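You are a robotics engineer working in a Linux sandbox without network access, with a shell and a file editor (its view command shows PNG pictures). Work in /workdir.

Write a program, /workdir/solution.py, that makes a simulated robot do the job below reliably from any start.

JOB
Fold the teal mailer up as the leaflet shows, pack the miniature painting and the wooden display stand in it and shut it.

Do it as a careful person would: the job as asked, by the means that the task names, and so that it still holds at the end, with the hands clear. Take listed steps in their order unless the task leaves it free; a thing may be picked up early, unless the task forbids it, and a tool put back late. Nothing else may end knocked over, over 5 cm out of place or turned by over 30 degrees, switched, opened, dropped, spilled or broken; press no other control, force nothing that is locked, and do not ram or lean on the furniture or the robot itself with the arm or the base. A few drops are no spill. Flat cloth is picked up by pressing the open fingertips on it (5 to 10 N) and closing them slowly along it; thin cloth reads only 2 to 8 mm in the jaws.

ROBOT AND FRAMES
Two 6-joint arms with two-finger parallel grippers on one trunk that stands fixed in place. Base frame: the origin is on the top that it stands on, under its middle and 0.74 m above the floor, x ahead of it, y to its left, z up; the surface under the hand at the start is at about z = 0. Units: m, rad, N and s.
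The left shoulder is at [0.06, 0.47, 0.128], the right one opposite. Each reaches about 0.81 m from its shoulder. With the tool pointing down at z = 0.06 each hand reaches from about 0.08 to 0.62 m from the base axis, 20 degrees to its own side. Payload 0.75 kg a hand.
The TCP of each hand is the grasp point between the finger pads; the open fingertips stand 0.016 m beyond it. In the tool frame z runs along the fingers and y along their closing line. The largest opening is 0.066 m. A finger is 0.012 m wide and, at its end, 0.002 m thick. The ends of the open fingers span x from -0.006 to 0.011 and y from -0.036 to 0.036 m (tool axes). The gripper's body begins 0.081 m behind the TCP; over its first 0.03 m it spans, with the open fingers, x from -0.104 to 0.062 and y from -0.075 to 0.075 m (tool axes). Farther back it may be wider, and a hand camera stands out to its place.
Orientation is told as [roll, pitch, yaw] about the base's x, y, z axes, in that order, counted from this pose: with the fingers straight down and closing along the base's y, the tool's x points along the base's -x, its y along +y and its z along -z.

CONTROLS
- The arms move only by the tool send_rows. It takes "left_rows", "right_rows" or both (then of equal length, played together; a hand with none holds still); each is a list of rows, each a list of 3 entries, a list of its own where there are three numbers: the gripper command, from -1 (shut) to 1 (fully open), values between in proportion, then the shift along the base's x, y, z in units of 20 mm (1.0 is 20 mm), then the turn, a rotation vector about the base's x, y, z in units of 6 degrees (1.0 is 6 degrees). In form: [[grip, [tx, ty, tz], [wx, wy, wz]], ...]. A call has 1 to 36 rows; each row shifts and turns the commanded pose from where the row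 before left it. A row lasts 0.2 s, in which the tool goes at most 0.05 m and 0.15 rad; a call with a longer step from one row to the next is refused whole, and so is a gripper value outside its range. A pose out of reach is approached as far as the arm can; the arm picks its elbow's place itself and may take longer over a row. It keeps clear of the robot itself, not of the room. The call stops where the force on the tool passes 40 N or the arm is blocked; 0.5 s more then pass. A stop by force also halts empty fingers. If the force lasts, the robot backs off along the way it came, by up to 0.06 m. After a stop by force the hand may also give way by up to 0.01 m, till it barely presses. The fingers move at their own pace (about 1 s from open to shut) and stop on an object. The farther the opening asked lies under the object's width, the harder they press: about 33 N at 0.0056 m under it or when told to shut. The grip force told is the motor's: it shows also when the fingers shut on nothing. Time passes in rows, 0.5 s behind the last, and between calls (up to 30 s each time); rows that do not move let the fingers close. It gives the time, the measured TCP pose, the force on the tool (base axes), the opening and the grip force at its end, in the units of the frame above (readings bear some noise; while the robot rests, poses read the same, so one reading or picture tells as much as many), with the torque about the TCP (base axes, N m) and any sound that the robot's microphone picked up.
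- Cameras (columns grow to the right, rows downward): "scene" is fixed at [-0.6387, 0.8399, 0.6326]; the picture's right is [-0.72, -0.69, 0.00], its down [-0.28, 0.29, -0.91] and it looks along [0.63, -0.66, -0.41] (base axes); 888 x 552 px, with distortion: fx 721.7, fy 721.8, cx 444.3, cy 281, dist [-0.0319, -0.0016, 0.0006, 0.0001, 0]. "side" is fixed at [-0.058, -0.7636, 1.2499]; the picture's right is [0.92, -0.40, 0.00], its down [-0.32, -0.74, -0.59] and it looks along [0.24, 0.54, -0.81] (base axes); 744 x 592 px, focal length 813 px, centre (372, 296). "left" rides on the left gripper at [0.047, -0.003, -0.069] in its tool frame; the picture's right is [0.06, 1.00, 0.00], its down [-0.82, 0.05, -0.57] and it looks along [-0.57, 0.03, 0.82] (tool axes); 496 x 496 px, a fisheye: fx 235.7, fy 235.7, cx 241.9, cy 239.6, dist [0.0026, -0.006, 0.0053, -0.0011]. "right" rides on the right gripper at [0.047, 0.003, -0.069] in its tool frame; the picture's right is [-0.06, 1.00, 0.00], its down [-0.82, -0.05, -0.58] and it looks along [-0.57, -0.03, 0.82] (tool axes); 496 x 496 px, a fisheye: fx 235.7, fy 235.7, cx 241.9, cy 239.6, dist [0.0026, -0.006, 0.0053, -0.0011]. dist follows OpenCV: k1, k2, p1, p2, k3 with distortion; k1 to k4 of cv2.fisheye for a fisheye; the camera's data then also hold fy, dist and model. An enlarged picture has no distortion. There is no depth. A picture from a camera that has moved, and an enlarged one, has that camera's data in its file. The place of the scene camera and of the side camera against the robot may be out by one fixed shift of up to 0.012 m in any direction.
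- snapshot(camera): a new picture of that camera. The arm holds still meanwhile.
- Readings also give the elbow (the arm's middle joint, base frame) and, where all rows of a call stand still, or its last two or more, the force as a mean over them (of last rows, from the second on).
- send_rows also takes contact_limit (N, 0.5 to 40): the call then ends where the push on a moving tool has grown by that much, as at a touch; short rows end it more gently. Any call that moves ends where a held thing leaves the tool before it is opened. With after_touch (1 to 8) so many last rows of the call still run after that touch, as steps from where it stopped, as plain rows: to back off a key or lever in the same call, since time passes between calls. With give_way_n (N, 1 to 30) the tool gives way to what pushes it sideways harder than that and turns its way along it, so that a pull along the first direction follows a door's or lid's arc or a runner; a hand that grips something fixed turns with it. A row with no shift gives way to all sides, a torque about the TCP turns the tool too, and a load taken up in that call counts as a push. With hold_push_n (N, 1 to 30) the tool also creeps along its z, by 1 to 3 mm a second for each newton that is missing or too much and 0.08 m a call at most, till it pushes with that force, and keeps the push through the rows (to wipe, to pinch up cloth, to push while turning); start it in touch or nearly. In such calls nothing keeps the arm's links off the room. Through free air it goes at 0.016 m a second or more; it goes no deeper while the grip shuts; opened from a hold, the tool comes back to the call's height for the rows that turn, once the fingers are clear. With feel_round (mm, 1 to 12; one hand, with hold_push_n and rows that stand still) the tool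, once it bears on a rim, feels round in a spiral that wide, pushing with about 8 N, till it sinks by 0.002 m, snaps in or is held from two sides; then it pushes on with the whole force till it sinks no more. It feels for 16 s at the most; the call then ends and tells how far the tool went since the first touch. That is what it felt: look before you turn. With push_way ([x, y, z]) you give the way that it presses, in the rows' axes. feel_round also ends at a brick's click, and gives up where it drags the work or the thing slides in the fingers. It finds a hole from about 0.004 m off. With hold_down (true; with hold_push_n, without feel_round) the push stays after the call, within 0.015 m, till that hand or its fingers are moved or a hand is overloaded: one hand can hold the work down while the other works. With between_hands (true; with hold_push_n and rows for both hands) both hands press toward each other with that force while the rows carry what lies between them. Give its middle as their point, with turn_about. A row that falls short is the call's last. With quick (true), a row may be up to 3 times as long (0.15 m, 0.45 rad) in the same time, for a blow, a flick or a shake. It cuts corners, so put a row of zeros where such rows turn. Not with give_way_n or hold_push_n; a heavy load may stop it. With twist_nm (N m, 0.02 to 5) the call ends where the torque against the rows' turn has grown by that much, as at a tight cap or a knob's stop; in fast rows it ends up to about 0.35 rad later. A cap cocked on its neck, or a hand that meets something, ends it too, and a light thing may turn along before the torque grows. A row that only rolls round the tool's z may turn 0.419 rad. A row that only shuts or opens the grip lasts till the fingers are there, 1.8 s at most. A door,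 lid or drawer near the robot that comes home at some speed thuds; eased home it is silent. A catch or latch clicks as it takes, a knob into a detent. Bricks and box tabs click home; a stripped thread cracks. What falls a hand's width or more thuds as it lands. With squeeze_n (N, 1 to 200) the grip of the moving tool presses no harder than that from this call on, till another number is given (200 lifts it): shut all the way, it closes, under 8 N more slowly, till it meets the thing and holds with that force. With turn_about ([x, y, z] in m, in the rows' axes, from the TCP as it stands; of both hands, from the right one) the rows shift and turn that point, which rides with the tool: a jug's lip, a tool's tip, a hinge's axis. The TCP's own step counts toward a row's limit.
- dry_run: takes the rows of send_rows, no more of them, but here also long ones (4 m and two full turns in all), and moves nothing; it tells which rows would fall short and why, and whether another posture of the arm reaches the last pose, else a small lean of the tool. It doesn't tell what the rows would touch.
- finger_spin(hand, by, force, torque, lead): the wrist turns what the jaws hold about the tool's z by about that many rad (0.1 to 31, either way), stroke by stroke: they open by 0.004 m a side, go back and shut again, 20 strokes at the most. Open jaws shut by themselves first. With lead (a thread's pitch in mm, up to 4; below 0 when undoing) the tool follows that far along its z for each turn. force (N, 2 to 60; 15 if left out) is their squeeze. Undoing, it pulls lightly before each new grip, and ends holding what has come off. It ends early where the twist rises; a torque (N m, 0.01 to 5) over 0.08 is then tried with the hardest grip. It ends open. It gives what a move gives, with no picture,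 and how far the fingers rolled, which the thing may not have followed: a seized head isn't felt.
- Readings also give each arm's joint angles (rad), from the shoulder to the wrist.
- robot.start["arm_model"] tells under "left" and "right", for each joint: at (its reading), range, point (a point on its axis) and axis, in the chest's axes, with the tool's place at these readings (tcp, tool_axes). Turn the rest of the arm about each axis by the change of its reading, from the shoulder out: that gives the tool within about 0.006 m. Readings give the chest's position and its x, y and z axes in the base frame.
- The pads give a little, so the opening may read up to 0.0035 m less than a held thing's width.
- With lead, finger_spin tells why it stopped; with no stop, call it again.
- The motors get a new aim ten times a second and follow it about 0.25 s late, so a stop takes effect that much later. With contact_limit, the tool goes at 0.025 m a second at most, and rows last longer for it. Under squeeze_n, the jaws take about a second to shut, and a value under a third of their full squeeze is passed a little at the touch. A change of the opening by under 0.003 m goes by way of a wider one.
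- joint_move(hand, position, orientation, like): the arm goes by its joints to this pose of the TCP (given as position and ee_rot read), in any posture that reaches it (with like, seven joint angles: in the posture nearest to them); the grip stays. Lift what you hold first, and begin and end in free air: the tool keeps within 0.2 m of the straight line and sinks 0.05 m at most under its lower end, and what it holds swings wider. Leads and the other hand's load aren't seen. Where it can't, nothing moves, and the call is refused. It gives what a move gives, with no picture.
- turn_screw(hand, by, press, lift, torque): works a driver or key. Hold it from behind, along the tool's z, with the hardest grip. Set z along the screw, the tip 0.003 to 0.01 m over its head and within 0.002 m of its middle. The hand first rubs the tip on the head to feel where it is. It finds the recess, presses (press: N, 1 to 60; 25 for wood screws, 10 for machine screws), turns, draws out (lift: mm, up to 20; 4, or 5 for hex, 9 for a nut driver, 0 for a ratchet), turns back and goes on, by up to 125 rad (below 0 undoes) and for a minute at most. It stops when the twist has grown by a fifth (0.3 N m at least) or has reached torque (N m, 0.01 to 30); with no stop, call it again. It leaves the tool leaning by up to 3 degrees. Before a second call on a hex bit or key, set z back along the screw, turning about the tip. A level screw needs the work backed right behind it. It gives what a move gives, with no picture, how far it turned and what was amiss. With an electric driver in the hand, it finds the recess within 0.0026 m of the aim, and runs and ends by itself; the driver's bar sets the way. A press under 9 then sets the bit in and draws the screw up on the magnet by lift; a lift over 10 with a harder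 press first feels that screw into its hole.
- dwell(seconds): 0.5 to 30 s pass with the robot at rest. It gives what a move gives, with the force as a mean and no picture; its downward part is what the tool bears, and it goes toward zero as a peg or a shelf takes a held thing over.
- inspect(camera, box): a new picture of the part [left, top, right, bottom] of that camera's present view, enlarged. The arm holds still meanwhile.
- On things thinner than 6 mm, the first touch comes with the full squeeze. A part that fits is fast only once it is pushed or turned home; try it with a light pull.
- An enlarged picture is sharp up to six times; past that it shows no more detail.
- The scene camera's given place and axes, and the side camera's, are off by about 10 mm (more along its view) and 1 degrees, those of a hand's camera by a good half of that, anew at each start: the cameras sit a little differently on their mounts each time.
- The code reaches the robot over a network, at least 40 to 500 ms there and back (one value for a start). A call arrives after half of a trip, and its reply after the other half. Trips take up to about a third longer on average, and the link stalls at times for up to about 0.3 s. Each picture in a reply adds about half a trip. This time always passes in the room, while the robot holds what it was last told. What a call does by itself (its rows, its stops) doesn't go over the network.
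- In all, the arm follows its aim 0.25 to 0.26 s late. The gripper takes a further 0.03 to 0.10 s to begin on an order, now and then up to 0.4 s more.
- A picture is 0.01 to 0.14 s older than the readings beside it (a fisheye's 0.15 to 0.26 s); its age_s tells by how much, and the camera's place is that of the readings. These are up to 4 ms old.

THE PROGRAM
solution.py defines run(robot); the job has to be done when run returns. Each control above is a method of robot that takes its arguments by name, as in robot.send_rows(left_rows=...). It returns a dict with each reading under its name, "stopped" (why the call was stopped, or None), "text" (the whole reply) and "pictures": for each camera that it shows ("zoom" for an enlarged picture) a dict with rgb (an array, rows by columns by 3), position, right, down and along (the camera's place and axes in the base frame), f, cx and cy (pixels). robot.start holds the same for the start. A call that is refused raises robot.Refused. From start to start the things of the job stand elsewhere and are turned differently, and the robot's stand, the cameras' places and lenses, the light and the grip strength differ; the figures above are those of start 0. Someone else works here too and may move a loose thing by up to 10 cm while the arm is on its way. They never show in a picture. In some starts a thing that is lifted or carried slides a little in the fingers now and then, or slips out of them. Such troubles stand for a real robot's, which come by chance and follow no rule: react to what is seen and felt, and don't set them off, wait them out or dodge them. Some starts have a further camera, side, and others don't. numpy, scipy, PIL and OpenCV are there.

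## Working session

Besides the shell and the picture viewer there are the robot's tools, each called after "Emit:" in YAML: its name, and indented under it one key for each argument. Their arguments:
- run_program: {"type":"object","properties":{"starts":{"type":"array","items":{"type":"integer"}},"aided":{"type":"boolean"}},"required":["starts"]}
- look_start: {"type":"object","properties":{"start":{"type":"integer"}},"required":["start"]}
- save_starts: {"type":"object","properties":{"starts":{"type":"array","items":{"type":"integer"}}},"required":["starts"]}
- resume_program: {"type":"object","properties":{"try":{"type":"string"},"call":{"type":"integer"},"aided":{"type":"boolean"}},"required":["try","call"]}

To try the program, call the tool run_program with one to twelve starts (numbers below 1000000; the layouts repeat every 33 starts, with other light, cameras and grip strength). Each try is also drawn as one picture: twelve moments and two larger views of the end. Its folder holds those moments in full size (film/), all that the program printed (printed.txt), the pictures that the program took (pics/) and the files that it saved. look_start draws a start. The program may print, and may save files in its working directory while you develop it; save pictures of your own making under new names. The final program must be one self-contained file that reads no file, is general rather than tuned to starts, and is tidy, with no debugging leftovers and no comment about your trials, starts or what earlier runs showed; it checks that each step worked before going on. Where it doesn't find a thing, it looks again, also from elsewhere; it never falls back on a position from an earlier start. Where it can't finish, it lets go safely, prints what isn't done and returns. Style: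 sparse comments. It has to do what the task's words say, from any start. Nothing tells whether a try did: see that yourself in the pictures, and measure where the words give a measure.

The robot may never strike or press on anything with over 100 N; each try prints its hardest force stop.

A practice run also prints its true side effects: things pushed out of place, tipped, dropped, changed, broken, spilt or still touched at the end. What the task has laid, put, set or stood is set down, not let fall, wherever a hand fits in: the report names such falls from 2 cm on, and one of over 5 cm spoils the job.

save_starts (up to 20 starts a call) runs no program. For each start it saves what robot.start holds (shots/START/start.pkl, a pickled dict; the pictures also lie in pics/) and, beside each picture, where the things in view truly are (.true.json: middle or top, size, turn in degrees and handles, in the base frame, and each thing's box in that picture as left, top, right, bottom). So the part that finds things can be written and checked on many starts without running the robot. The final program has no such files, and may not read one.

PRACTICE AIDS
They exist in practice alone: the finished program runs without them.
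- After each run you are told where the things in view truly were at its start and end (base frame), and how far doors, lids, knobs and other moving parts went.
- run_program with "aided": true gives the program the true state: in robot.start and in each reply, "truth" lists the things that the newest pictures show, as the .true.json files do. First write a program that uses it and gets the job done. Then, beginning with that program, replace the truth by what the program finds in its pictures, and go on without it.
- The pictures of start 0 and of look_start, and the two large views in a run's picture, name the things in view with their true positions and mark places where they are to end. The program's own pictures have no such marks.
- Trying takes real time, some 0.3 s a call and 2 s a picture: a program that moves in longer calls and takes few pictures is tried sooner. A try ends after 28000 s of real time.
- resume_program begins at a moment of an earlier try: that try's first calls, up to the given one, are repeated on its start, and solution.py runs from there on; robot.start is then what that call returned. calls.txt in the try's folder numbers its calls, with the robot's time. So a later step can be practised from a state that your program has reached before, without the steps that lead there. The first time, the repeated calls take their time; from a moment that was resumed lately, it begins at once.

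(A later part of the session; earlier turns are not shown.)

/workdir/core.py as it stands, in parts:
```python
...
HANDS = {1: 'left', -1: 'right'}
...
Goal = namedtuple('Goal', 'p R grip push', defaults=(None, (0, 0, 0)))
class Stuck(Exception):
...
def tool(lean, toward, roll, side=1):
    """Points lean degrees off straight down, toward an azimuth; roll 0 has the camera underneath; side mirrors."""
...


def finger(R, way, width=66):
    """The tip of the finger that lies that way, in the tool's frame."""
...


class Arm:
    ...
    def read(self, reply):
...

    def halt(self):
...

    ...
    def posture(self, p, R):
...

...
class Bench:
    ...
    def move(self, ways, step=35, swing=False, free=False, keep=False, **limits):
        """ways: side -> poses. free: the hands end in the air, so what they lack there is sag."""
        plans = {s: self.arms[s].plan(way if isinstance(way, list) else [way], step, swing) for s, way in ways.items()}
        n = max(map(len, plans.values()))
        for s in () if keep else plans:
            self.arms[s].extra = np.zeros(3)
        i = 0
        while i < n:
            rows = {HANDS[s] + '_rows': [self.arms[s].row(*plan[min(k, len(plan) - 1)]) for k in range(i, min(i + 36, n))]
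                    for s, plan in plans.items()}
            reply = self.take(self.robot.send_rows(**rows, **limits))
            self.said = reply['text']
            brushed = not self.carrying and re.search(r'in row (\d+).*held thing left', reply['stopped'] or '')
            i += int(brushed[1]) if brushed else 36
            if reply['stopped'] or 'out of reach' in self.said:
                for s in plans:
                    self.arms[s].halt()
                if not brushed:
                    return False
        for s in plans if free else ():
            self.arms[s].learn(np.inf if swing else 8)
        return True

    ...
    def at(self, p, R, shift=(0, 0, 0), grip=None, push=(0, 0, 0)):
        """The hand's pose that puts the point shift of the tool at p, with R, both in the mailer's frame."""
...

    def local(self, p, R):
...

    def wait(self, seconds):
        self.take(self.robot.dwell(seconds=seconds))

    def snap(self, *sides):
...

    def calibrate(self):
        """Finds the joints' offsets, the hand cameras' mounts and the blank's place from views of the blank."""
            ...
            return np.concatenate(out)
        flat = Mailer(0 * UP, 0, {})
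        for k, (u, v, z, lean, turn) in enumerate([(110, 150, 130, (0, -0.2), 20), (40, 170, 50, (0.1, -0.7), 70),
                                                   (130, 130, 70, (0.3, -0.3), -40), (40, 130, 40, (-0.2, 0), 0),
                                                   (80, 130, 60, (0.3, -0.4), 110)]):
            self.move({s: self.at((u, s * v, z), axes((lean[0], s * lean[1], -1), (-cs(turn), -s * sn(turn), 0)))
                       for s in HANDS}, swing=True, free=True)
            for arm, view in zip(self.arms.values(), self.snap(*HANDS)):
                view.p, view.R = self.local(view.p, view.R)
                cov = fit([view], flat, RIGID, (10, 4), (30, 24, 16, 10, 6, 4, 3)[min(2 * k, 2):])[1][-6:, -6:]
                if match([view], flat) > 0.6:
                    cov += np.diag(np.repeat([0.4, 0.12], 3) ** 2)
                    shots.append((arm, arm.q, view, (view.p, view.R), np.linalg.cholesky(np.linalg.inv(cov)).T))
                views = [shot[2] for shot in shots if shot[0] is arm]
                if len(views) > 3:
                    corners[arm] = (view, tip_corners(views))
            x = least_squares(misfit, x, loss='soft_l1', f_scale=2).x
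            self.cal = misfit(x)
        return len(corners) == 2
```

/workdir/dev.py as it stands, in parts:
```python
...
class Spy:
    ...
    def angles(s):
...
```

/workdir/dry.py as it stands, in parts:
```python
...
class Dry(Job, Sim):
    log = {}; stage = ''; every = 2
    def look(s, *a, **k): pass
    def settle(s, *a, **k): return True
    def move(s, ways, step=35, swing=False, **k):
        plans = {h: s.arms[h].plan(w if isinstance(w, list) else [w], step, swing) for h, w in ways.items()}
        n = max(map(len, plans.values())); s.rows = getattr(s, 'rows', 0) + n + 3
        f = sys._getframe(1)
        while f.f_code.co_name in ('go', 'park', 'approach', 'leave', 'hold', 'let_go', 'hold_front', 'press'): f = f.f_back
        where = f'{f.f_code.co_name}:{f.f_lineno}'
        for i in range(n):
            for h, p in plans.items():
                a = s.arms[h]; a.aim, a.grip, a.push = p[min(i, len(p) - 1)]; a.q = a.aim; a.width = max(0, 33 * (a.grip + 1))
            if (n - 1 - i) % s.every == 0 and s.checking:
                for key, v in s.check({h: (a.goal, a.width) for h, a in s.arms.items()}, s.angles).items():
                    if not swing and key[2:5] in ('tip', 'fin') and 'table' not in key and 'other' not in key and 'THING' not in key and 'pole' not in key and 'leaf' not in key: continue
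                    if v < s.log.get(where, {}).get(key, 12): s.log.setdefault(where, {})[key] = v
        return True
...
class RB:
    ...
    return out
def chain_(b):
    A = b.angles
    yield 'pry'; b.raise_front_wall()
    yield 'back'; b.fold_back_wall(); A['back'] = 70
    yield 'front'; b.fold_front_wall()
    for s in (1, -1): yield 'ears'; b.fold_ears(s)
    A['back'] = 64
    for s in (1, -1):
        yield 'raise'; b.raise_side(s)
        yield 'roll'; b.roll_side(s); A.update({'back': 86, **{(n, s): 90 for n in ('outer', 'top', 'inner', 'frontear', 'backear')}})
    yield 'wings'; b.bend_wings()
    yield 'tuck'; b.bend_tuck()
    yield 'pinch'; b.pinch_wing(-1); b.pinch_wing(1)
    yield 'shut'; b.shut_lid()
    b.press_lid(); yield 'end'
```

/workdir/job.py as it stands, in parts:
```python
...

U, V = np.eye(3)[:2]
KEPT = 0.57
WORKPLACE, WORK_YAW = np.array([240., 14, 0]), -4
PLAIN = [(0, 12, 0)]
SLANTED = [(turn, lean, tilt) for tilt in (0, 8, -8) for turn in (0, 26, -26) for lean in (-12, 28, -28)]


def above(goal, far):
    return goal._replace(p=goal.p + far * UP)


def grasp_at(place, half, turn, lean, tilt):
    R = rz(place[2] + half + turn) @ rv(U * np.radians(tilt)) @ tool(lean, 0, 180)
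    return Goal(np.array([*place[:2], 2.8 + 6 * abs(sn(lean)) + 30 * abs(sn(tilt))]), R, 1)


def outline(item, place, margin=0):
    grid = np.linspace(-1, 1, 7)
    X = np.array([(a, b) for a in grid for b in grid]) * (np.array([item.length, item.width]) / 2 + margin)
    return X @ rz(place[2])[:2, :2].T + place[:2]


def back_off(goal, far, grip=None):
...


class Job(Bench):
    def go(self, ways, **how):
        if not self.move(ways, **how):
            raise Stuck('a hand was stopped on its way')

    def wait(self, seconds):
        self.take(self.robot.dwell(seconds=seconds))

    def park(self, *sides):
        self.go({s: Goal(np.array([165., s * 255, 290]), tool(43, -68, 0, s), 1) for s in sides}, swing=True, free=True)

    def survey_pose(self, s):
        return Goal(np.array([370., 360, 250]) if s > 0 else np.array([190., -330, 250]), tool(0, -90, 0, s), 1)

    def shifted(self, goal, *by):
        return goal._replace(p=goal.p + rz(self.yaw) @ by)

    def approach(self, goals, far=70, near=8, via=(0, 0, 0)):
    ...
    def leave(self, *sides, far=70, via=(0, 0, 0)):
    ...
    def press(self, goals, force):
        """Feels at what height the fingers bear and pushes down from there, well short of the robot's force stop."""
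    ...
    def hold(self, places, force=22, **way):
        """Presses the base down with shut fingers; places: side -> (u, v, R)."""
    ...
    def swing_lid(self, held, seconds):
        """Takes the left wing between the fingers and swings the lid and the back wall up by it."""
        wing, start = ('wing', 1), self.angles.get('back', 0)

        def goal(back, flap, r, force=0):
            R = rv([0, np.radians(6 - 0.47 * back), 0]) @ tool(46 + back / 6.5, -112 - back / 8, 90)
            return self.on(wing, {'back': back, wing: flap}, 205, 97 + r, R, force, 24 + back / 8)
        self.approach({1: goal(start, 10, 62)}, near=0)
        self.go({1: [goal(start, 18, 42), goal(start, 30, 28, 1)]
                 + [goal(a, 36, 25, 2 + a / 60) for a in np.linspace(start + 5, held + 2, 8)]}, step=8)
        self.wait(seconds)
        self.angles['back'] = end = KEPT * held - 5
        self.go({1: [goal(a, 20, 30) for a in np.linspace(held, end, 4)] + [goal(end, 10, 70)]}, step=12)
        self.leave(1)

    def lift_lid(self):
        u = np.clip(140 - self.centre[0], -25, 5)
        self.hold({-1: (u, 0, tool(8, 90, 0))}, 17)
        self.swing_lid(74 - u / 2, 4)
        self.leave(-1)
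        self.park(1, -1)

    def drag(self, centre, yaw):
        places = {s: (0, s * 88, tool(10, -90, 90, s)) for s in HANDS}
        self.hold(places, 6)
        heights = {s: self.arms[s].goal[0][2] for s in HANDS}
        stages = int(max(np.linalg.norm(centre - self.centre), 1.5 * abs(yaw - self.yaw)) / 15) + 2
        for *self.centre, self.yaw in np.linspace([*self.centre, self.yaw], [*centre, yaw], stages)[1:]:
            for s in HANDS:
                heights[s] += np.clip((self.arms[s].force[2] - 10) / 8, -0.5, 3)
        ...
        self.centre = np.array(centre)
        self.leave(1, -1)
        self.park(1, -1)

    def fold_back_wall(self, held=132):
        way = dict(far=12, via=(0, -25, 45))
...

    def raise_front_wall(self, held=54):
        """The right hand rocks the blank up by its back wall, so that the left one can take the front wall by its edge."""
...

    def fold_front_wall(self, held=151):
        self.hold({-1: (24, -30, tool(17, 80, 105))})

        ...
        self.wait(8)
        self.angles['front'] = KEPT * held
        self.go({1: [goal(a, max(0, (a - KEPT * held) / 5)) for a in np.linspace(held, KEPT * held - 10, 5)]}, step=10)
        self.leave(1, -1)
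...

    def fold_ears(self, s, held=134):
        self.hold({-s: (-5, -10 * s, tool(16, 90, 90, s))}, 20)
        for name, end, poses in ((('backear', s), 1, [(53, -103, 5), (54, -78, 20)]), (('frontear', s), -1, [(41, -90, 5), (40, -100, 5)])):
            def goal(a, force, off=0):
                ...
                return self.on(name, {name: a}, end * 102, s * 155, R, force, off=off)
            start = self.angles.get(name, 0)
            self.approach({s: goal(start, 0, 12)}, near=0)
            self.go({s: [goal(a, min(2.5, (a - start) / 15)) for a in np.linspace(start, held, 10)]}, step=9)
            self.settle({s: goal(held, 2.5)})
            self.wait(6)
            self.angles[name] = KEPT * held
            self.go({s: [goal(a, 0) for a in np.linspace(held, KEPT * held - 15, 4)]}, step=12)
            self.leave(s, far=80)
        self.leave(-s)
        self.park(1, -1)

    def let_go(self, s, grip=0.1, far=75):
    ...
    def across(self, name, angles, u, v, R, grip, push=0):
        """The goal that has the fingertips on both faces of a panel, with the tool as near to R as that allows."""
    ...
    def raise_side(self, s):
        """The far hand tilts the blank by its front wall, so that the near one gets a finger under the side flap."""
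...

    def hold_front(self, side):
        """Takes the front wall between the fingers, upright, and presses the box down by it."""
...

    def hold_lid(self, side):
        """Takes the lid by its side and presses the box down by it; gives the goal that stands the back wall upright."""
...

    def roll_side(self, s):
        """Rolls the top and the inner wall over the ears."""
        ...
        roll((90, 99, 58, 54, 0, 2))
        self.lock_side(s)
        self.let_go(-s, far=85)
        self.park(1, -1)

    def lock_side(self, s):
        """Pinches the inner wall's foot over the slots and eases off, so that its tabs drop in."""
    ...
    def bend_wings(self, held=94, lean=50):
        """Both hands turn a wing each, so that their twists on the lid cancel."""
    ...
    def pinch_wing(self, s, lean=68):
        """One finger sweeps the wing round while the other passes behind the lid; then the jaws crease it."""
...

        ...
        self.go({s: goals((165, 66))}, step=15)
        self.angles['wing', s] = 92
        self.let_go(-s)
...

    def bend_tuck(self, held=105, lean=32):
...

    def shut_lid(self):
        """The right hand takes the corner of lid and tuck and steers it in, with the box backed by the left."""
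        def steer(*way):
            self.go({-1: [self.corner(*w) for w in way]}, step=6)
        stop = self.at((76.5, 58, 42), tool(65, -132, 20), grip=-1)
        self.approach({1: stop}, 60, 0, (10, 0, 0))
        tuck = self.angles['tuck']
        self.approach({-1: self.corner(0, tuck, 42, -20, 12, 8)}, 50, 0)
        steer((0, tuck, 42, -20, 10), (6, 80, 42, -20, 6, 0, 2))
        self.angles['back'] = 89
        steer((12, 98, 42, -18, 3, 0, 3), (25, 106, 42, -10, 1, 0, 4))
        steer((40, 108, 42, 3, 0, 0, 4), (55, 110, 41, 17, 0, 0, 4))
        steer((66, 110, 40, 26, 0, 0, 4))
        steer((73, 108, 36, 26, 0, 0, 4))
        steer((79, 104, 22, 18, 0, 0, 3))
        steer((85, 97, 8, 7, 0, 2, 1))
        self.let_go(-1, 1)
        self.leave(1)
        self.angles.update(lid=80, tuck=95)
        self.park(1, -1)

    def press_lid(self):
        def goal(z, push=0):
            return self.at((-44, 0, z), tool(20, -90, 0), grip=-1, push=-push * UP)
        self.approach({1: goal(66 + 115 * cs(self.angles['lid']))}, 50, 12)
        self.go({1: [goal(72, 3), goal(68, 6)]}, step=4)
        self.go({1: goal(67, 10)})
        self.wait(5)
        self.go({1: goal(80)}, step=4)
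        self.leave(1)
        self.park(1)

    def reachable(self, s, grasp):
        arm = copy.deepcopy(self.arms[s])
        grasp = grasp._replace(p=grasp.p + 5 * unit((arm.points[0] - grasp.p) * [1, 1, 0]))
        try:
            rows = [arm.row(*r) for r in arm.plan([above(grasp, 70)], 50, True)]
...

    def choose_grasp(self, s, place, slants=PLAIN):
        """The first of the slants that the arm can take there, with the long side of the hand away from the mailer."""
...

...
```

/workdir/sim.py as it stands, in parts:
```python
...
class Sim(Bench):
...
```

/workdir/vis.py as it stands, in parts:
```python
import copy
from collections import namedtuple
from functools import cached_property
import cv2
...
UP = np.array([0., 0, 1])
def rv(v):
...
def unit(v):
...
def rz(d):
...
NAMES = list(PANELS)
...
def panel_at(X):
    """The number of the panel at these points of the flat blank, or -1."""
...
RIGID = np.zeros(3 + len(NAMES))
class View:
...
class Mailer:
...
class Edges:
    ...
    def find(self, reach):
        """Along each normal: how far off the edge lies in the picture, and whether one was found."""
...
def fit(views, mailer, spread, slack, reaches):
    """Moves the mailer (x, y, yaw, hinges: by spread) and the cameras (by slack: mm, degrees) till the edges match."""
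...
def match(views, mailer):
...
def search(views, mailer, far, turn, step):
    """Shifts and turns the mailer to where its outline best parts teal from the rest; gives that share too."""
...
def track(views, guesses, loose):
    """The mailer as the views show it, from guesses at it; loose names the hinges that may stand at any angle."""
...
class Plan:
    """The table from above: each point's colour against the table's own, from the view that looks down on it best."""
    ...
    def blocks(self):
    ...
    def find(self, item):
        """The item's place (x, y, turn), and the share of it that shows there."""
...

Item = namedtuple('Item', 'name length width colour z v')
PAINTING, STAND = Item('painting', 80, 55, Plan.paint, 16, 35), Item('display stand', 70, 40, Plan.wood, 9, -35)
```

```bash
cd /workdir; python3 - <<'E'
s=open('core.py').read()
s=s.replace("""                view.p, view.R = self.local(view.p, view.R)
                cov = fit([view], flat, RIGID, (10, 4), (30, 24, 16, 10, 6, 4, 3)[min(2 * k, 2):])[1][-6:, -6:]
""","""                blank = search([view], self.mailer, 50, 12, 10)[0] if k < 2 else self.mailer
                view.p, view.R = (view.p - blank.centre) @ rz(blank.yaw), rz(-blank.yaw) @ view.R
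                cov = fit([view], flat, RIGID, (10, 4), (20, 16, 10, 6, 4, 3))[1][-6:, -6:]
""")
s=s.replace("""        n = max(map(len, plans.values()))
""","""        n = max(map(len, plans.values()), default=0)
""")
open('core.py','w').write(s)

s=open('job.py').read()
def cut(s,a,b,new):
    i=s.index(a); j=s.index(b,i) if b else len(s); return s[:i]+new+s[j:]
s=cut(s,"import copy","def above",'''
U, V = np.eye(3)[:2]
KEPT = 0.57  # the share of a bend that a crease keeps
WORKPLACE, WORK_YAW = np.array([240., 14, 0]), -4
SURVEYS = [{1: (370, 360, -90), -1: (190, -330, 90)}, {1: (330, 400, 60), -1: (270, -390, -130)},
           {1: (150, 230, 0), -1: (130, -200, 0)}]


''')
s=cut(s,"def grasp_at","def outline",'''def grasp_at(place, half):
    return Goal(np.array([*place[:2], 4]), rz(place[2] + half) @ tool(12, 0, 180), 1)


''')
s=cut(s,"class Job(Bench):","    def go(",'''class Job(Bench):
    def __init__(self, robot):
        super().__init__(robot)
        self.workplace, self.sights, self.views = WORKPLACE, {}, []
        self.places, self.blocks, self.packed = {}, np.zeros((0, 2)), {}

''')
s=cut(s,"    def wait(","    def park","")
s=cut(s,"    def survey_pose","    def shifted","")
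s=cut(s,"    def drag(","    def fold_back_wall",'''    def drag(self):
        """Slides the flat blank to the workplace under the fingertips of both hands."""
        places = {s: (0, s * 88, tool(10, -90, 90, s)) for s in HANDS}
        self.hold(places, 6)
        heights = {s: self.arms[s].goal[0][2] for s in HANDS}
        way = np.r_[self.workplace - self.centre, WORK_YAW - self.yaw]
        stages = int(max(np.linalg.norm(way[:3]), 1.5 * abs(way[3])) / 15) + 2
        for *centre, self.yaw in np.linspace([*self.centre, self.yaw], [*self.workplace, WORK_YAW], stages)[1:]:
            self.centre = np.array(centre)
            for s in HANDS:
                heights[s] += np.clip((self.arms[s].force[2] - 10) / 8, -0.5, 3)
            goals = {s: self.at((u, v, heights[s]), R, push=-6 * UP) for s, (u, v, R) in places.items()}
            self.go(goals, step=6)
        self.go({s: g._replace(p=g.p + (g.p - self.arms[s].pose[0]) * [1, 1, 0]) for s, g in goals.items()}, step=6)
        self.leave(1, -1)

    def slide_box(self):
        """Takes the box by its front wall and brings it back to the workplace."""
        front = self.angles['front']
        self.approach({1: self.front_grip(1, front, 0)}, 60, 0)
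        self.go({1: self.front_grip(1, front, -1)})
        self.centre, self.yaw = self.workplace, WORK_YAW
        self.go({1: self.front_grip(1, front, -1)}, step=6)
        self.let_go(1)

''')
s=s.replace("def fold_front_wall(self, held=151)","def fold_front_wall(self, held=146)")
s=s.replace("""        self.angles['front'] = KEPT * held
""","""        self.angles.update({'front': KEPT * held + 4, ('frontear', 1): -28, ('frontear', -1): -28})
""")
s=s.replace("self.angles['back'] = end = KEPT * held - 5\n","self.angles['back'] = end = KEPT * held - 5\n        self.angles[wing] = 27\n")
s=s.replace("""        self.hold({-s: (-5, -10 * s, tool(16, 90, 90, s))}, 20)
""","""        self.hold_front(-s, 85)
""")
s=s.replace("""            start = self.angles.get(name, 0)
            self.approach({s: goal(start, 0, 12)}, near=0)
""","""            start = self.angles.get(name, 0)
            if start > 76:
                continue
            self.approach({s: goal(start, 0, 12)}, near=0)
""")
s=s.replace("""            self.leave(s, far=80)
        self.leave(-s)
""","""            self.leave(s, far=80)
        self.angles['back'] -= 3
        self.let_go(-s)
""")
s=cut(s,"    def hold_front(","    def hold_lid",'''    def front_grip(self, side, front, grip):
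        return self.across('front', {'front': front}, -112, 62 * side, tool(36, -90, 0, side), grip)

    def hold_front(self, side, front=88):
        """Takes the front wall between the fingers, upright, and presses the box down by it."""
        self.approach({side: self.front_grip(side, self.angles['front'], 0)}, 60, 0)
        self.go({side: self.front_grip(side, self.angles['front'], -1)})
        self.press({side: self.front_grip(side, front, -1)}, 20)
        self.angles['front'] = front

''')
s=s.replace("""        self.lock_side(s)
        self.let_go(-s, far=85)
""","""        self.lock_side(s)
        self.angles.update({'back': 88, ('outer', s): 90, ('top', s): 81, ('inner', s): 98, ('frontear', s): 90, ('backear', s): 90})
        self.let_go(-s, far=120 if upright else 85)
""")
s=s.replace("self.angles['wing', s] = 92","self.angles['wing', s] = 89")
s=cut(s,"    def shut_lid(","    def press_lid",'''    def shut_lid(self):
        """The right hand steers the corner of lid and tuck in; the left one backs the box, first in front, then behind."""
        def steer(*way):
            self.go({-1: [corner(*w) for w in way]}, step=6)

        def corner(lid, tuck, r, *more):
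            lid = max(lid, start)
            return self.corner(lid, tuck, r, np.interp(lid, (6, 25, 40, 55, 66, 73, 79, 85), (-20, -10, 3, 17, 26, 26, 18, 7)), *more)

        def home(z, push):
            R = rv(V * np.radians(14)) @ tool(25, -90, 0, -1)
            return self.at((-28, 10, z), R, finger(R, U, 46), 46 / 33 - 1, -push * UP)
        front, back = self.at((-75, 62, 28), tool(60, -62, 0), grip=-1), self.at((76.5, 58, 42), tool(65, -132, 20), grip=-1)
        start, tuck = self.angles.get('lid', 0), self.angles['tuck']
        if start < 30:
            self.approach({1: front}, 70, 0, (-10, 0, 0))
        else:
            self.approach({1: back}, 60, 0, (10, 0, 0))
        self.approach({-1: corner(0, tuck, 42, 12, 8)}, 50, 0)
        steer((0, tuck, 42, 10), (6, 80, 42, 6, 0, 2))
        self.angles['back'] = 89
        steer((12, 98, 42, 3, 0, 3), (25, 106, 42, 1, 0, 3), (40, 106, 42, 0, 0, 3))
        if start < 30:
            self.go({1: [self.shifted(front, -15, 90, 40), self.shifted(back, 45, 95, 35), self.shifted(back, 45, 35, 25)]}, free=True)
            self.go({1: back}, step=20)
        steer((55, 110, 41, 0, 0, 4), (66, 110, 40, 0, 0, 4))
        steer((73, 108, 36, 0, 0, 4))
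        steer((79, 104, 22, 0, 0, 3))
        steer((85, 97, 8, 0, 2, 1))
        self.go({-1: [home(72, 4), home(68, 10)]}, step=4)
        self.wait(5)
        self.angles.update(back=91, lid=90, tuck=90)
        self.go({-1: home(80, 0)}, step=4)
        self.leave(1, -1)

''')
s=s.replace("""        self.go({1: goal(80)}, step=4)
        self.leave(1)
""","""        self.angles.update(lid=90, tuck=90)
        self.go({1: goal(80)}, step=4)
        self.leave(1)
""")
s=cut(s,"    def choose_grasp(",None,'''    def choose_grasp(self, s, place):
        """A grasp that the arm can take there, if it can with the long side of the hand away from the mailer."""
        grasps = sorted((grasp_at(place, half) for half in (0, 180)),
                        key=lambda g: g.R[1, 0] * s + 0.2 * abs(self.arms[s].posture(g.p, g.R)[5]))
        return next((grasp for grasp in grasps if self.reachable(s, grasp)), None)

    def survey(self, *items):
        """Looks over the table from one place after another till the items show in full."""
        views = list(self.views)
        for poses in SURVEYS:
            self.go({s: Goal(np.array([x, y, 250.]), tool(0, toward, 0), 1) for s, (x, y, toward) in poses.items()}, swing=True, free=True)
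            views = self.snap(*HANDS) + views
            found = {item: Plan(views, (300, 0), (360, 600), 3, item.z).find(item) for item in ITEMS}
            if all(found[item][1] > 0.6 for item in items):
                break
        self.places = {item: place for item, (place, share) in found.items() if share > 0.35}
        self.blocks = Plan(views, (300, 0), (360, 600), 3, 8).blocks()
        for item in items:
            if item not in self.places:
                raise Stuck(f'the {item.name} is nowhere to be seen')

    def spot(self, item, s, near):
        place, share = Plan(self.snap(s), near, (90, 90), 1, item.z).find(item)
        if share < 0.5 or np.linalg.norm((place - near)[:2]) > 35:
            raise Stuck(f'the {item.name} is not where it was')
        return place

    def pick(self, item, s, grasp):
        arm, place = self.arms[s], self.places[item]
        for height in (110, 60):
            self.go({s: above(grasp, height)}, swing=True, free=True)
            now = self.spot(item, s, place)
            grasp = Goal(grasp.p + [*(now - place)[:2], 0], rz((now[2] - place[2] + 90) % 180 - 90) @ grasp.R, 1)
            place = now
        self.go({s: above(grasp, 24)}, step=20, free=True)
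        self.move({s: grasp}, step=8)
        if arm.pose[0][2] > 13:
            raise Stuck(f'the fingers came down on the {item.name}')
        self.move({s: Goal(*arm.goal, -1)})
        if abs(arm.width + 1.5 - item.width) > 5:
            raise Stuck(f'the fingers missed the {item.name}')
        grasp = Goal(*arm.pose)
        self.carrying = item, s, grasp
        self.go({s: above(grasp, 28)}, step=10)
        return grasp

    def put(self, item, s, goal):
        self.go({s: above(goal, 14)}, step=15, free=True)
        if self.arms[s].width < item.width - 8:
            raise Stuck(f'the {item.name} slipped out')
        self.move({s: [goal, goal._replace(push=-3 * UP)]}, step=4)
        self.carrying = None
        self.go({s: [Goal(*self.arms[s].goal, min(1, (item.width + 14) / 33 - 1))] * 4})
        self.go({s: [above(goal, 70), above(goal, 95)._replace(grip=1)]}, step=25)

    def in_the_way(self, item, place, margin=10):
        """Whether the item lies where the blank will slide or the hands will work."""
        X = outline(item, place, margin)
        for *centre, yaw in np.linspace([*self.centre[:2], self.yaw], [*self.workplace[:2], WORK_YAW], 6)[1:]:
            u, v = ((X - centre) @ rz(yaw)[:2, :2]).T
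            if ((abs(u) < 62) & (abs(v) < 243) | (abs(u) < 125) & (abs(v) < 168)).any():
                return True
        return ((abs(u + 25) < 25) & (abs(v) < 298) | (abs(u + 170) < 70) & (abs(v - 25) < 160)).any()

    def free_places(self, item, s, turns, margin):
        """Places within the hand's easy reach that are clear of the mailer and the other things, the nearest first."""
        start = self.places[item]
        others = np.vstack([self.blocks] + [outline(i, p) for i, p in self.places.items() if i is not item])

        def free(place):
            X = (outline(item, place, 20) - self.centre[:2]) @ rz(self.yaw)[:2, :2]
            return 205 < np.hypot(*(place[:2] - self.arms[s].points[0, :2])) < 400 and not self.in_the_way(item, place, margin) and \\
                (panel_at(X) < 0).all() and np.linalg.norm(others - place[:2], axis=1).min(initial=99) > 70
        spots = [np.array([x, s * y, a]) for x in range(40, 420 if s > 0 else 320, 30) for y in range(250, 500, 30) for a in turns]
        return sorted(filter(free, spots), key=lambda p: np.hypot(*(p - start)[:2]) + 0.3 * abs((p[2] - start[2] + 90) % 180 - 90))

    def set_aside(self, item, s, grasp):
        """Carries the item, low over the table, to a free place."""
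        for spot in self.free_places(item, s, (0, 45, 90, 135), 25)[:25]:
            turn = rz((spot[2] - self.places[item][2] + 90) % 180 - 90)
            if self.reachable(s, Goal(np.array([*spot[:2], 4]), turn @ grasp.R)):
                grasp = self.pick(item, s, grasp)
                goal = Goal(np.array([*spot[:2], grasp.p[2]]), turn @ grasp.R)
                self.go({s: above(goal, 28)}, step=20)
                return self.put(item, s, goal)
        raise Stuck(f'there is no free place for the {item.name}')

    def draw_out(self, item, s):
        """Slides an item that lies too near the shoulder for a grasp to a free place, under the fingertips."""
        place, spots = self.places[item], self.free_places(item, s, self.places[item][2:], 15)
        if not spots:
            raise Stuck(f'there is no free place for the {item.name}')
        x, y = self.arms[s].points[0, :2] - place[:2]
        goal = Goal(np.array([*place[:2], 14]), tool(20, np.degrees(np.arctan2(y, x)), 180), 1)
        self.go({s: above(goal, 90)}, swing=True, free=True)
        goal = Goal(np.array([*self.spot(item, s, place)[:2], 14]), goal.R, -1)
        self.go({s: [above(goal, 70), above(goal, 12)]}, step=15, free=True)
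        self.press({s: goal}, 7)
        p, R = self.arms[s].goal
        self.go({s: Goal(np.array([*spots[0][:2] + 8 * unit(spots[0][:2] - p[:2]), p[2]]), R, push=-7 * UP)}, step=5)
        self.leave(s)

    def clear_away(self):
        """Chooses a workplace clear of the blocks and moves the next item that would be in the way there."""
        self.survey(*ITEMS)
        for shift in range(0, 50, 5):
            self.workplace = WORKPLACE + shift * V
            if (panel_at((self.blocks - self.workplace[:2] + [-8, 10]) @ rz(WORK_YAW)[:2, :2])[self.blocks[:, 0] < 380] < 0).all():
                break
        for item, place in self.places.items():
            s = 1 if place[1] > 0 else -1
            grasp = self.choose_grasp(s, place)
            if not grasp or self.in_the_way(item, place):
                self.park(-s)
                return self.set_aside(item, s, grasp) if grasp else self.draw_out(item, s)
        self.cleared = True

    def pack(self, item):
        def over(v, z):
            return self.at((0, v, z), tool(12, 0, 180))

        def in_box(place):
            return (place[:2] - self.centre[:2]) @ rz(self.yaw)[:2, :2]
        self.survey(item)
        place = self.places[item]
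        s = 1 if in_box(place)[1] > 0 else -1
        if np.abs(in_box(place) / [60, 95]).max() > 1:
            self.park(-s)
            grasp = self.choose_grasp(s, place)
            if not grasp:
                return self.draw_out(item, s)
            grasp = self.pick(item, s, grasp)
            stage, v = over(s * 300, 45), -35 * np.sign(sum(self.packed.values()) or -s)
            self.go({s: Goal(stage.p, grasp.R)}, step=30)
            self.go({s: stage}, swing=True, free=True)
            self.go({s: [over(s * 190, 45), over(s * 160, 95), over(v, 95)]}, step=25, free=True)
            self.put(item, s, over(v, grasp.p[2] + 3))
            place = self.spot(item, s, np.r_[over(v, 0).p[:2], 0])
            self.go({s: over(s * 220, 130)})
        self.packed[item] = in_box(place)[1]

    def retreat(self):
        """Sets down what is carried, lets go of the mailer and draws both hands back."""
        for arm in self.arms.values():
            arm.halt()
        if self.carrying:
            item, s, grasp = self.carrying
            self.carrying, (p, R) = None, self.arms[s].goal
            if self.arms[s].width > item.width - 8:
                self.go({s: [Goal(np.r_[p[:2], 100], R), Goal(np.r_[grasp.p[:2], 100], R)]})
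                self.go({s: above(grasp, 60)}, swing=True, free=True)
                self.put(item, s, grasp)
        for s, arm in self.arms.items():
            if arm.goal[0][2] < 240:
                loose = Goal(*arm.goal, min(1, arm.width / 33 - 0.3))
                self.move({s: [loose] * 3}, squeeze_n=200)
                self.move({s: back_off(loose, 100 if arm.goal[0][2] < 160 else 60)}, step=20)

    def find_blank(self):
        views = [View(self.robot.start['pictures'][name]) for name in HANDS.values()]
        for _ in range(2):
            blank, share = search(views, search(views, Mailer((220, 0, 0), 0, {}), 180, 72, 20)[0], 40, 16, 10)
            self.centre, self.yaw = blank.centre, blank.yaw
            if share > 0.2 and self.calibrate():
                break
            self.park(1, -1)
            views = self.snap(*HANDS)
        else:
            raise Stuck('the mailer is nowhere to be seen')
        self.park(1, -1)
        views = self.snap(*HANDS)
        blank = track(views, [self.mailer], [])
        blank = self.mailer if np.linalg.norm(blank.centre - self.centre) < 10 and abs(blank.yaw - self.yaw) < 3 else blank
        for s, view in zip(HANDS, views):
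            p, R = view.p, view.R
            fit([view], blank, RIGID, (2, 1), (10, 6, 4, 3))
            self.sights[s] = view.p - p, view.R @ R.T
        self.centre, self.yaw, self.views = blank.centre, blank.yaw, views

    def look(self, before, loose):
        """Parks the hands and measures where the mailer stands and how far it is folded."""
        self.park(1, -1)
        self.views = self.snap(*HANDS)
        for view, (shift, turn) in zip(self.views, self.sights.values()):
            view.p, view.R = view.p + shift, turn @ view.R
        mailer = track(self.views, [self.mailer, before], loose)
        if match(self.views, mailer) < 0.65:
            mailer = track(self.views, [mailer, self.mailer, before], [h for h in NAMES[1:] if h in loose or h[0] not in ('top', 'inner')])
        if match(self.views, mailer) < 0.45:
            raise Stuck('the mailer does not look as it should')
        self.centre, self.yaw, self.angles = mailer.centre, mailer.yaw, mailer.angles

    def attempt(self, act, loose=()):
        before = self.mailer
        try:
            act()
        except Stuck as trouble:
            print(trouble)
            self.retreat()
        self.look(before, loose)

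    def astray(self, far, turn):
        return np.linalg.norm(self.centre - self.workplace) > far or abs(self.yaw - WORK_YAW) > turn

    def achieve(self, what, act, done, loose=(), tries=4):
        for _ in range(tries):
            if done():
                return
            if self.angles.get('front', 0) > 70 and self.angles.get('lid', 0) < 20 and self.astray(26, 10):
                self.attempt(self.slide_box)
            self.attempt(act, loose)
        if not done():
            raise Stuck(f'it did not work to {what}')

    def bend(self, what, act, least, *hinges, also=()):
        self.achieve(what, act, lambda: min(self.angles.get(h, 0) for h in hinges) > least, hinges + also)

    def work(self):
        self.cleared = False
        self.find_blank()
        self.achieve('clear the workplace', self.clear_away, lambda: self.cleared, tries=7)
        self.bend('pry up the left wing', self.pry_wing, 14, ('wing', 1))
        self.bend('lift the lid', self.lift_lid, 18, 'back', also=(('wing', 1),))
        for _ in range(3):
            if self.astray(14, 6):
                self.attempt(self.drag)
        self.bend('raise the front wall', self.raise_front_wall, 14, 'front')
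        self.bend('fold up the back wall', self.fold_back_wall, 60, 'back')
        self.bend('fold up the front wall', self.fold_front_wall, 74, 'front', also=(('frontear', 1), ('frontear', -1)))
        for s, side in HANDS.items():
            self.bend(f'fold in the {side} ears', lambda: self.fold_ears(s), 71, ('frontear', s), ('backear', s))
        for s, side in HANDS.items():
            self.bend(f'raise the {side} wall', lambda: self.raise_side(s), 30, ('outer', s))
            self.bend(f'lock the {side} wall', lambda: self.roll_side(s), 83, ('outer', s), also=(('top', s), ('inner', s)))
        for item in ITEMS:
            self.achieve(f'pack the {item.name}', lambda: self.pack(item), lambda: item in self.packed, tries=6)
        self.bend('bend the wings', self.bend_wings, 40, ('wing', 1), ('wing', -1))
        self.bend('bend the tuck', self.bend_tuck, 40, 'tuck')
        for s in (-1, 1):
            self.bend(f'crease the {HANDS[s]} wing', lambda: self.pinch_wing(s), 81, ('wing', s))
        self.achieve('shut the lid', lambda: self.press_lid() if self.angles['lid'] > 68 else self.shut_lid(),
                     lambda: self.angles['lid'] + self.angles['back'] > 176 and self.angles['tuck'] > 78, ('lid', 'tuck'), 5)


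def run(robot):
    job = Job(robot)
    try:
        job.work()
    except (Stuck, robot.Refused) as trouble:
        print(f'Not done: {trouble}.')
        with suppress(Stuck, robot.Refused):
            job.retreat()
            job.park(1, -1)
''')
s=s.replace("        self.park(1, -1)\n\n    def","\n    def").replace("        self.park(1)\n\n    def","\n    def")
open('job.py','w').write(s)
s=open('vis.py').read()
s=s.replace("Item = namedtuple('Item', 'name length width colour z v')\nPAINTING, STAND = Item('painting', 80, 55, Plan.paint, 16, 35), Item('display stand', 70, 40, Plan.wood, 9, -35)","Item = namedtuple('Item', 'name length width colour z')\nITEMS = Item('painting', 80, 55, Plan.paint, 16), Item('display stand', 70, 40, Plan.wood, 9)")
s=s.replace("from functools","from contextlib import suppress\nfrom functools")
open('vis.py','w').write(s)
s=open('dry.py').read()
s=s.replace("    def look(s, *a, **k): pass\n","    def look(s, *a, **k): pass\n    def __init__(s, *a): Sim.__init__(s, *a); s.workplace = WORKPLACE\n")
s=s.replace("'hold_front', 'press')","'hold_front', 'press', 'steer')")
a=s.index('def chain_')
s=s[:a]+'''def chain_(b):
    A = b.angles
    def steps():
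        yield 'pry'; b.raise_front_wall()
        yield 'back'; b.fold_back_wall(); A['back'] = 70
        yield 'front'; b.fold_front_wall()
        for s in (1, -1): yield 'ears'; b.fold_ears(s)
        for s in (1, -1):
            yield 'raise'; b.raise_side(s)
            yield 'roll'; b.roll_side(s)
        yield 'wings'; b.bend_wings()
        yield 'tuck'; b.bend_tuck()
        yield 'pinch'; b.pinch_wing(-1); b.park(1, -1); b.pinch_wing(1)
        yield 'shut'; b.shut_lid(); b.park(1, -1); A.update(lid=45, tuck=70); b.shut_lid()
        yield 'press'; b.press_lid(); yield 'end'
    for st in steps(): b.park(1, -1); yield st
'''
open('dry.py','w').write(s)
E
cat > d12.py <<'E'
from dry import *
pose = tuple(map(float, sys.argv[1:4]))
b = Dry(*pose); b.robot = RB(); b.every = 3; b.checking = False; b.park(1, -1); b.checking = True; b.angles = {'back': 27, ('wing', 1): 25}
for st in chain_(b): pass
for w, d in b.log.items():
    if w.split(':')[0] in sys.argv[4:] or len(sys.argv) == 4:
        x = sorted((round(v), k) for k, v in d.items() if v < 5)
        if x: print(w, ' | '.join(f'{v} {k}' for v, k in x[:3]).replace("'", ''))
E
grep -n "self.park" job.py; python3 d12.py 240 14 -4 > /tmp/o1.txt & python3 d12.py 238 48 -4 > /tmp/o2.txt; wait; cat /tmp/o1.txt; echo; cat /tmp/o2.txt
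```

```text
541:                self.park(-s)
555:            self.park(-s)
593:            self.park(1, -1)
597:        self.park(1, -1)
609:        self.park(1, -1)
Traceback (most recent call last):
  File "/workdir/d12.py", line 4, in <module>
    for st in chain_(b): pass
              ~~~~~~^^^
  File "/workdir/dry.py", line 51, in chain_
    for st in steps(): b.park(1, -1); yield st
              ~~~~~^^
  File "/workdir/dry.py", line 49, in steps
    yield 'shut'; b.shut_lid(); b.park(1, -1); A.update(lid=45, tuck=70); b.shut_lid()
                  ~~~~~~~~~~^^
  File "/workdir/job.py", line 395, in shut_lid
    self.go({1: [self.shifted(front, -15, 90, 40), self.shifted(back, 45, 95, 35), self.shifted(back, 45, 35, 25)]}, free=True)
    ~~~~~~~^^^^^^^^^^^^^^^^^^^^^^^^^^^^^^^^^^^^^^^^^^^^^^^^^^^^^^^^^^^^^^^^^^^^^^^^^^^^^^^^^^^^^^^^^^^^^^^^^^^^^^^^^^^^^^^^^^^^
  File "/workdir/job.py", line 35, in go
    if not self.move(ways, **how):
           ~~~~~~~~~^^^^^^^^^^^^^
  File "/workdir/dry.py", line 10, in move
    plans = {h: s.arms[h].plan(w if isinstance(w, list) else [w], step, swing) for h, w in ways.items()}
                ~~~~~~~~~~~~~~^^^^^^^^^^^^^^^^^^^^^^^^^^^^^^^^^^^^^^^^^^^^^^^^
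  File "/workdir/core.py", line 142, in plan
    raise Stuck(f'the {self.name} hand does not reach {p1.round()}')
core.Stuck: the left hand does not reach [372. 158.  77.]
Traceback (most recent call last):
  File "/workdir/d12.py", line 4, in <module>
    for st in chain_(b): pass
              ~~~~~~^^^
  File "/workdir/dry.py", line 51, in chain_
    for st in steps(): b.park(1, -1); yield st
              ~~~~~^^
  File "/workdir/dry.py", line 49, in steps
    yield 'shut'; b.shut_lid(); b.park(1, -1); A.update(lid=45, tuck=70); b.shut_lid()
                  ~~~~~~~~~~^^
  File "/workdir/job.py", line 395, in shut_lid
    self.go({1: [self.shifted(front, -15, 90, 40), self.shifted(back, 45, 95, 35), self.shifted(back, 45, 35, 25)]}, free=True)
    ~~~~~~~^^^^^^^^^^^^^^^^^^^^^^^^^^^^^^^^^^^^^^^^^^^^^^^^^^^^^^^^^^^^^^^^^^^^^^^^^^^^^^^^^^^^^^^^^^^^^^^^^^^^^^^^^^^^^^^^^^^^
  File "/workdir/job.py", line 35, in go
    if not self.move(ways, **how):
           ~~~~~~~~~^^^^^^^^^^^^^
  File "/workdir/dry.py", line 10, in move
    plans = {h: s.arms[h].plan(w if isinstance(w, list) else [w], step, swing) for h, w in ways.items()}
                ~~~~~~~~~~~~~~^^^^^^^^^^^^^^^^^^^^^^^^^^^^^^^^^^^^^^^^^^^^^^^^
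  File "/workdir/core.py", line 142, in plan
    raise Stuck(f'the {self.name} hand does not reach {p1.round()}')
core.Stuck: the left hand does not reach [370. 192.  77.]
```

```bash
cd /workdir; ls; wc -l vis.py tips.py core.py job.py d12.py dev.py mk.py t30.py
```

```text
calfit.pkl
core.py
core_old1.py
d1.py
d10.py
d10a.txt
d10b.txt
d11.py
d12.py
d13.py
d14.py
d15.py
d16.py
d17.py
d2.py
d3.py
d4.py
d5.py
d6.py
d7.py
d8.py
d9.py
dev.py
dry.py
e1.py
e10.py
e2.py
e3.py
e4.py
e5.py
e6.py
e7.py
e8.py
e9.py
geo.py
id1.py
id2.py
job.py
job_old1.py
job_old2.py
kin.py
last.sh
lay.py
lib0.py
lib1.py
low.pkl
mk.py
mk.sh
mont.py
pics
poses.pkl
rec.py
rect.py
rect2.py
runs
shots
sil.py
sim.py
solution.py
start0
summ.py
t1.py
t10.py
t11.py
t12.py
t13.py
t14.py
t15.py
t16.py
t17.py
t18.py
t19.py
t2.py
t20.py
t21.py
t22.py
t23.py
t24.py
t25.py
t26.py
t27.py
t28.py
t29.py
t3.py
t30.py
t31.py
t4.py
t4b.py
t5.py
t6.py
t7.py
t8.py
t9.py
tips.py
trk.pkl
v1.py
v2.py
v3.py
v4.py
v5.py
v6.py
v7.py
vis.py
vis_old1.py
  379 vis.py
   24 tips.py
  280 core.py
  680 job.py
    8 d12.py
   85 dev.py
    8 mk.py
   42 t30.py
 1506 total
```

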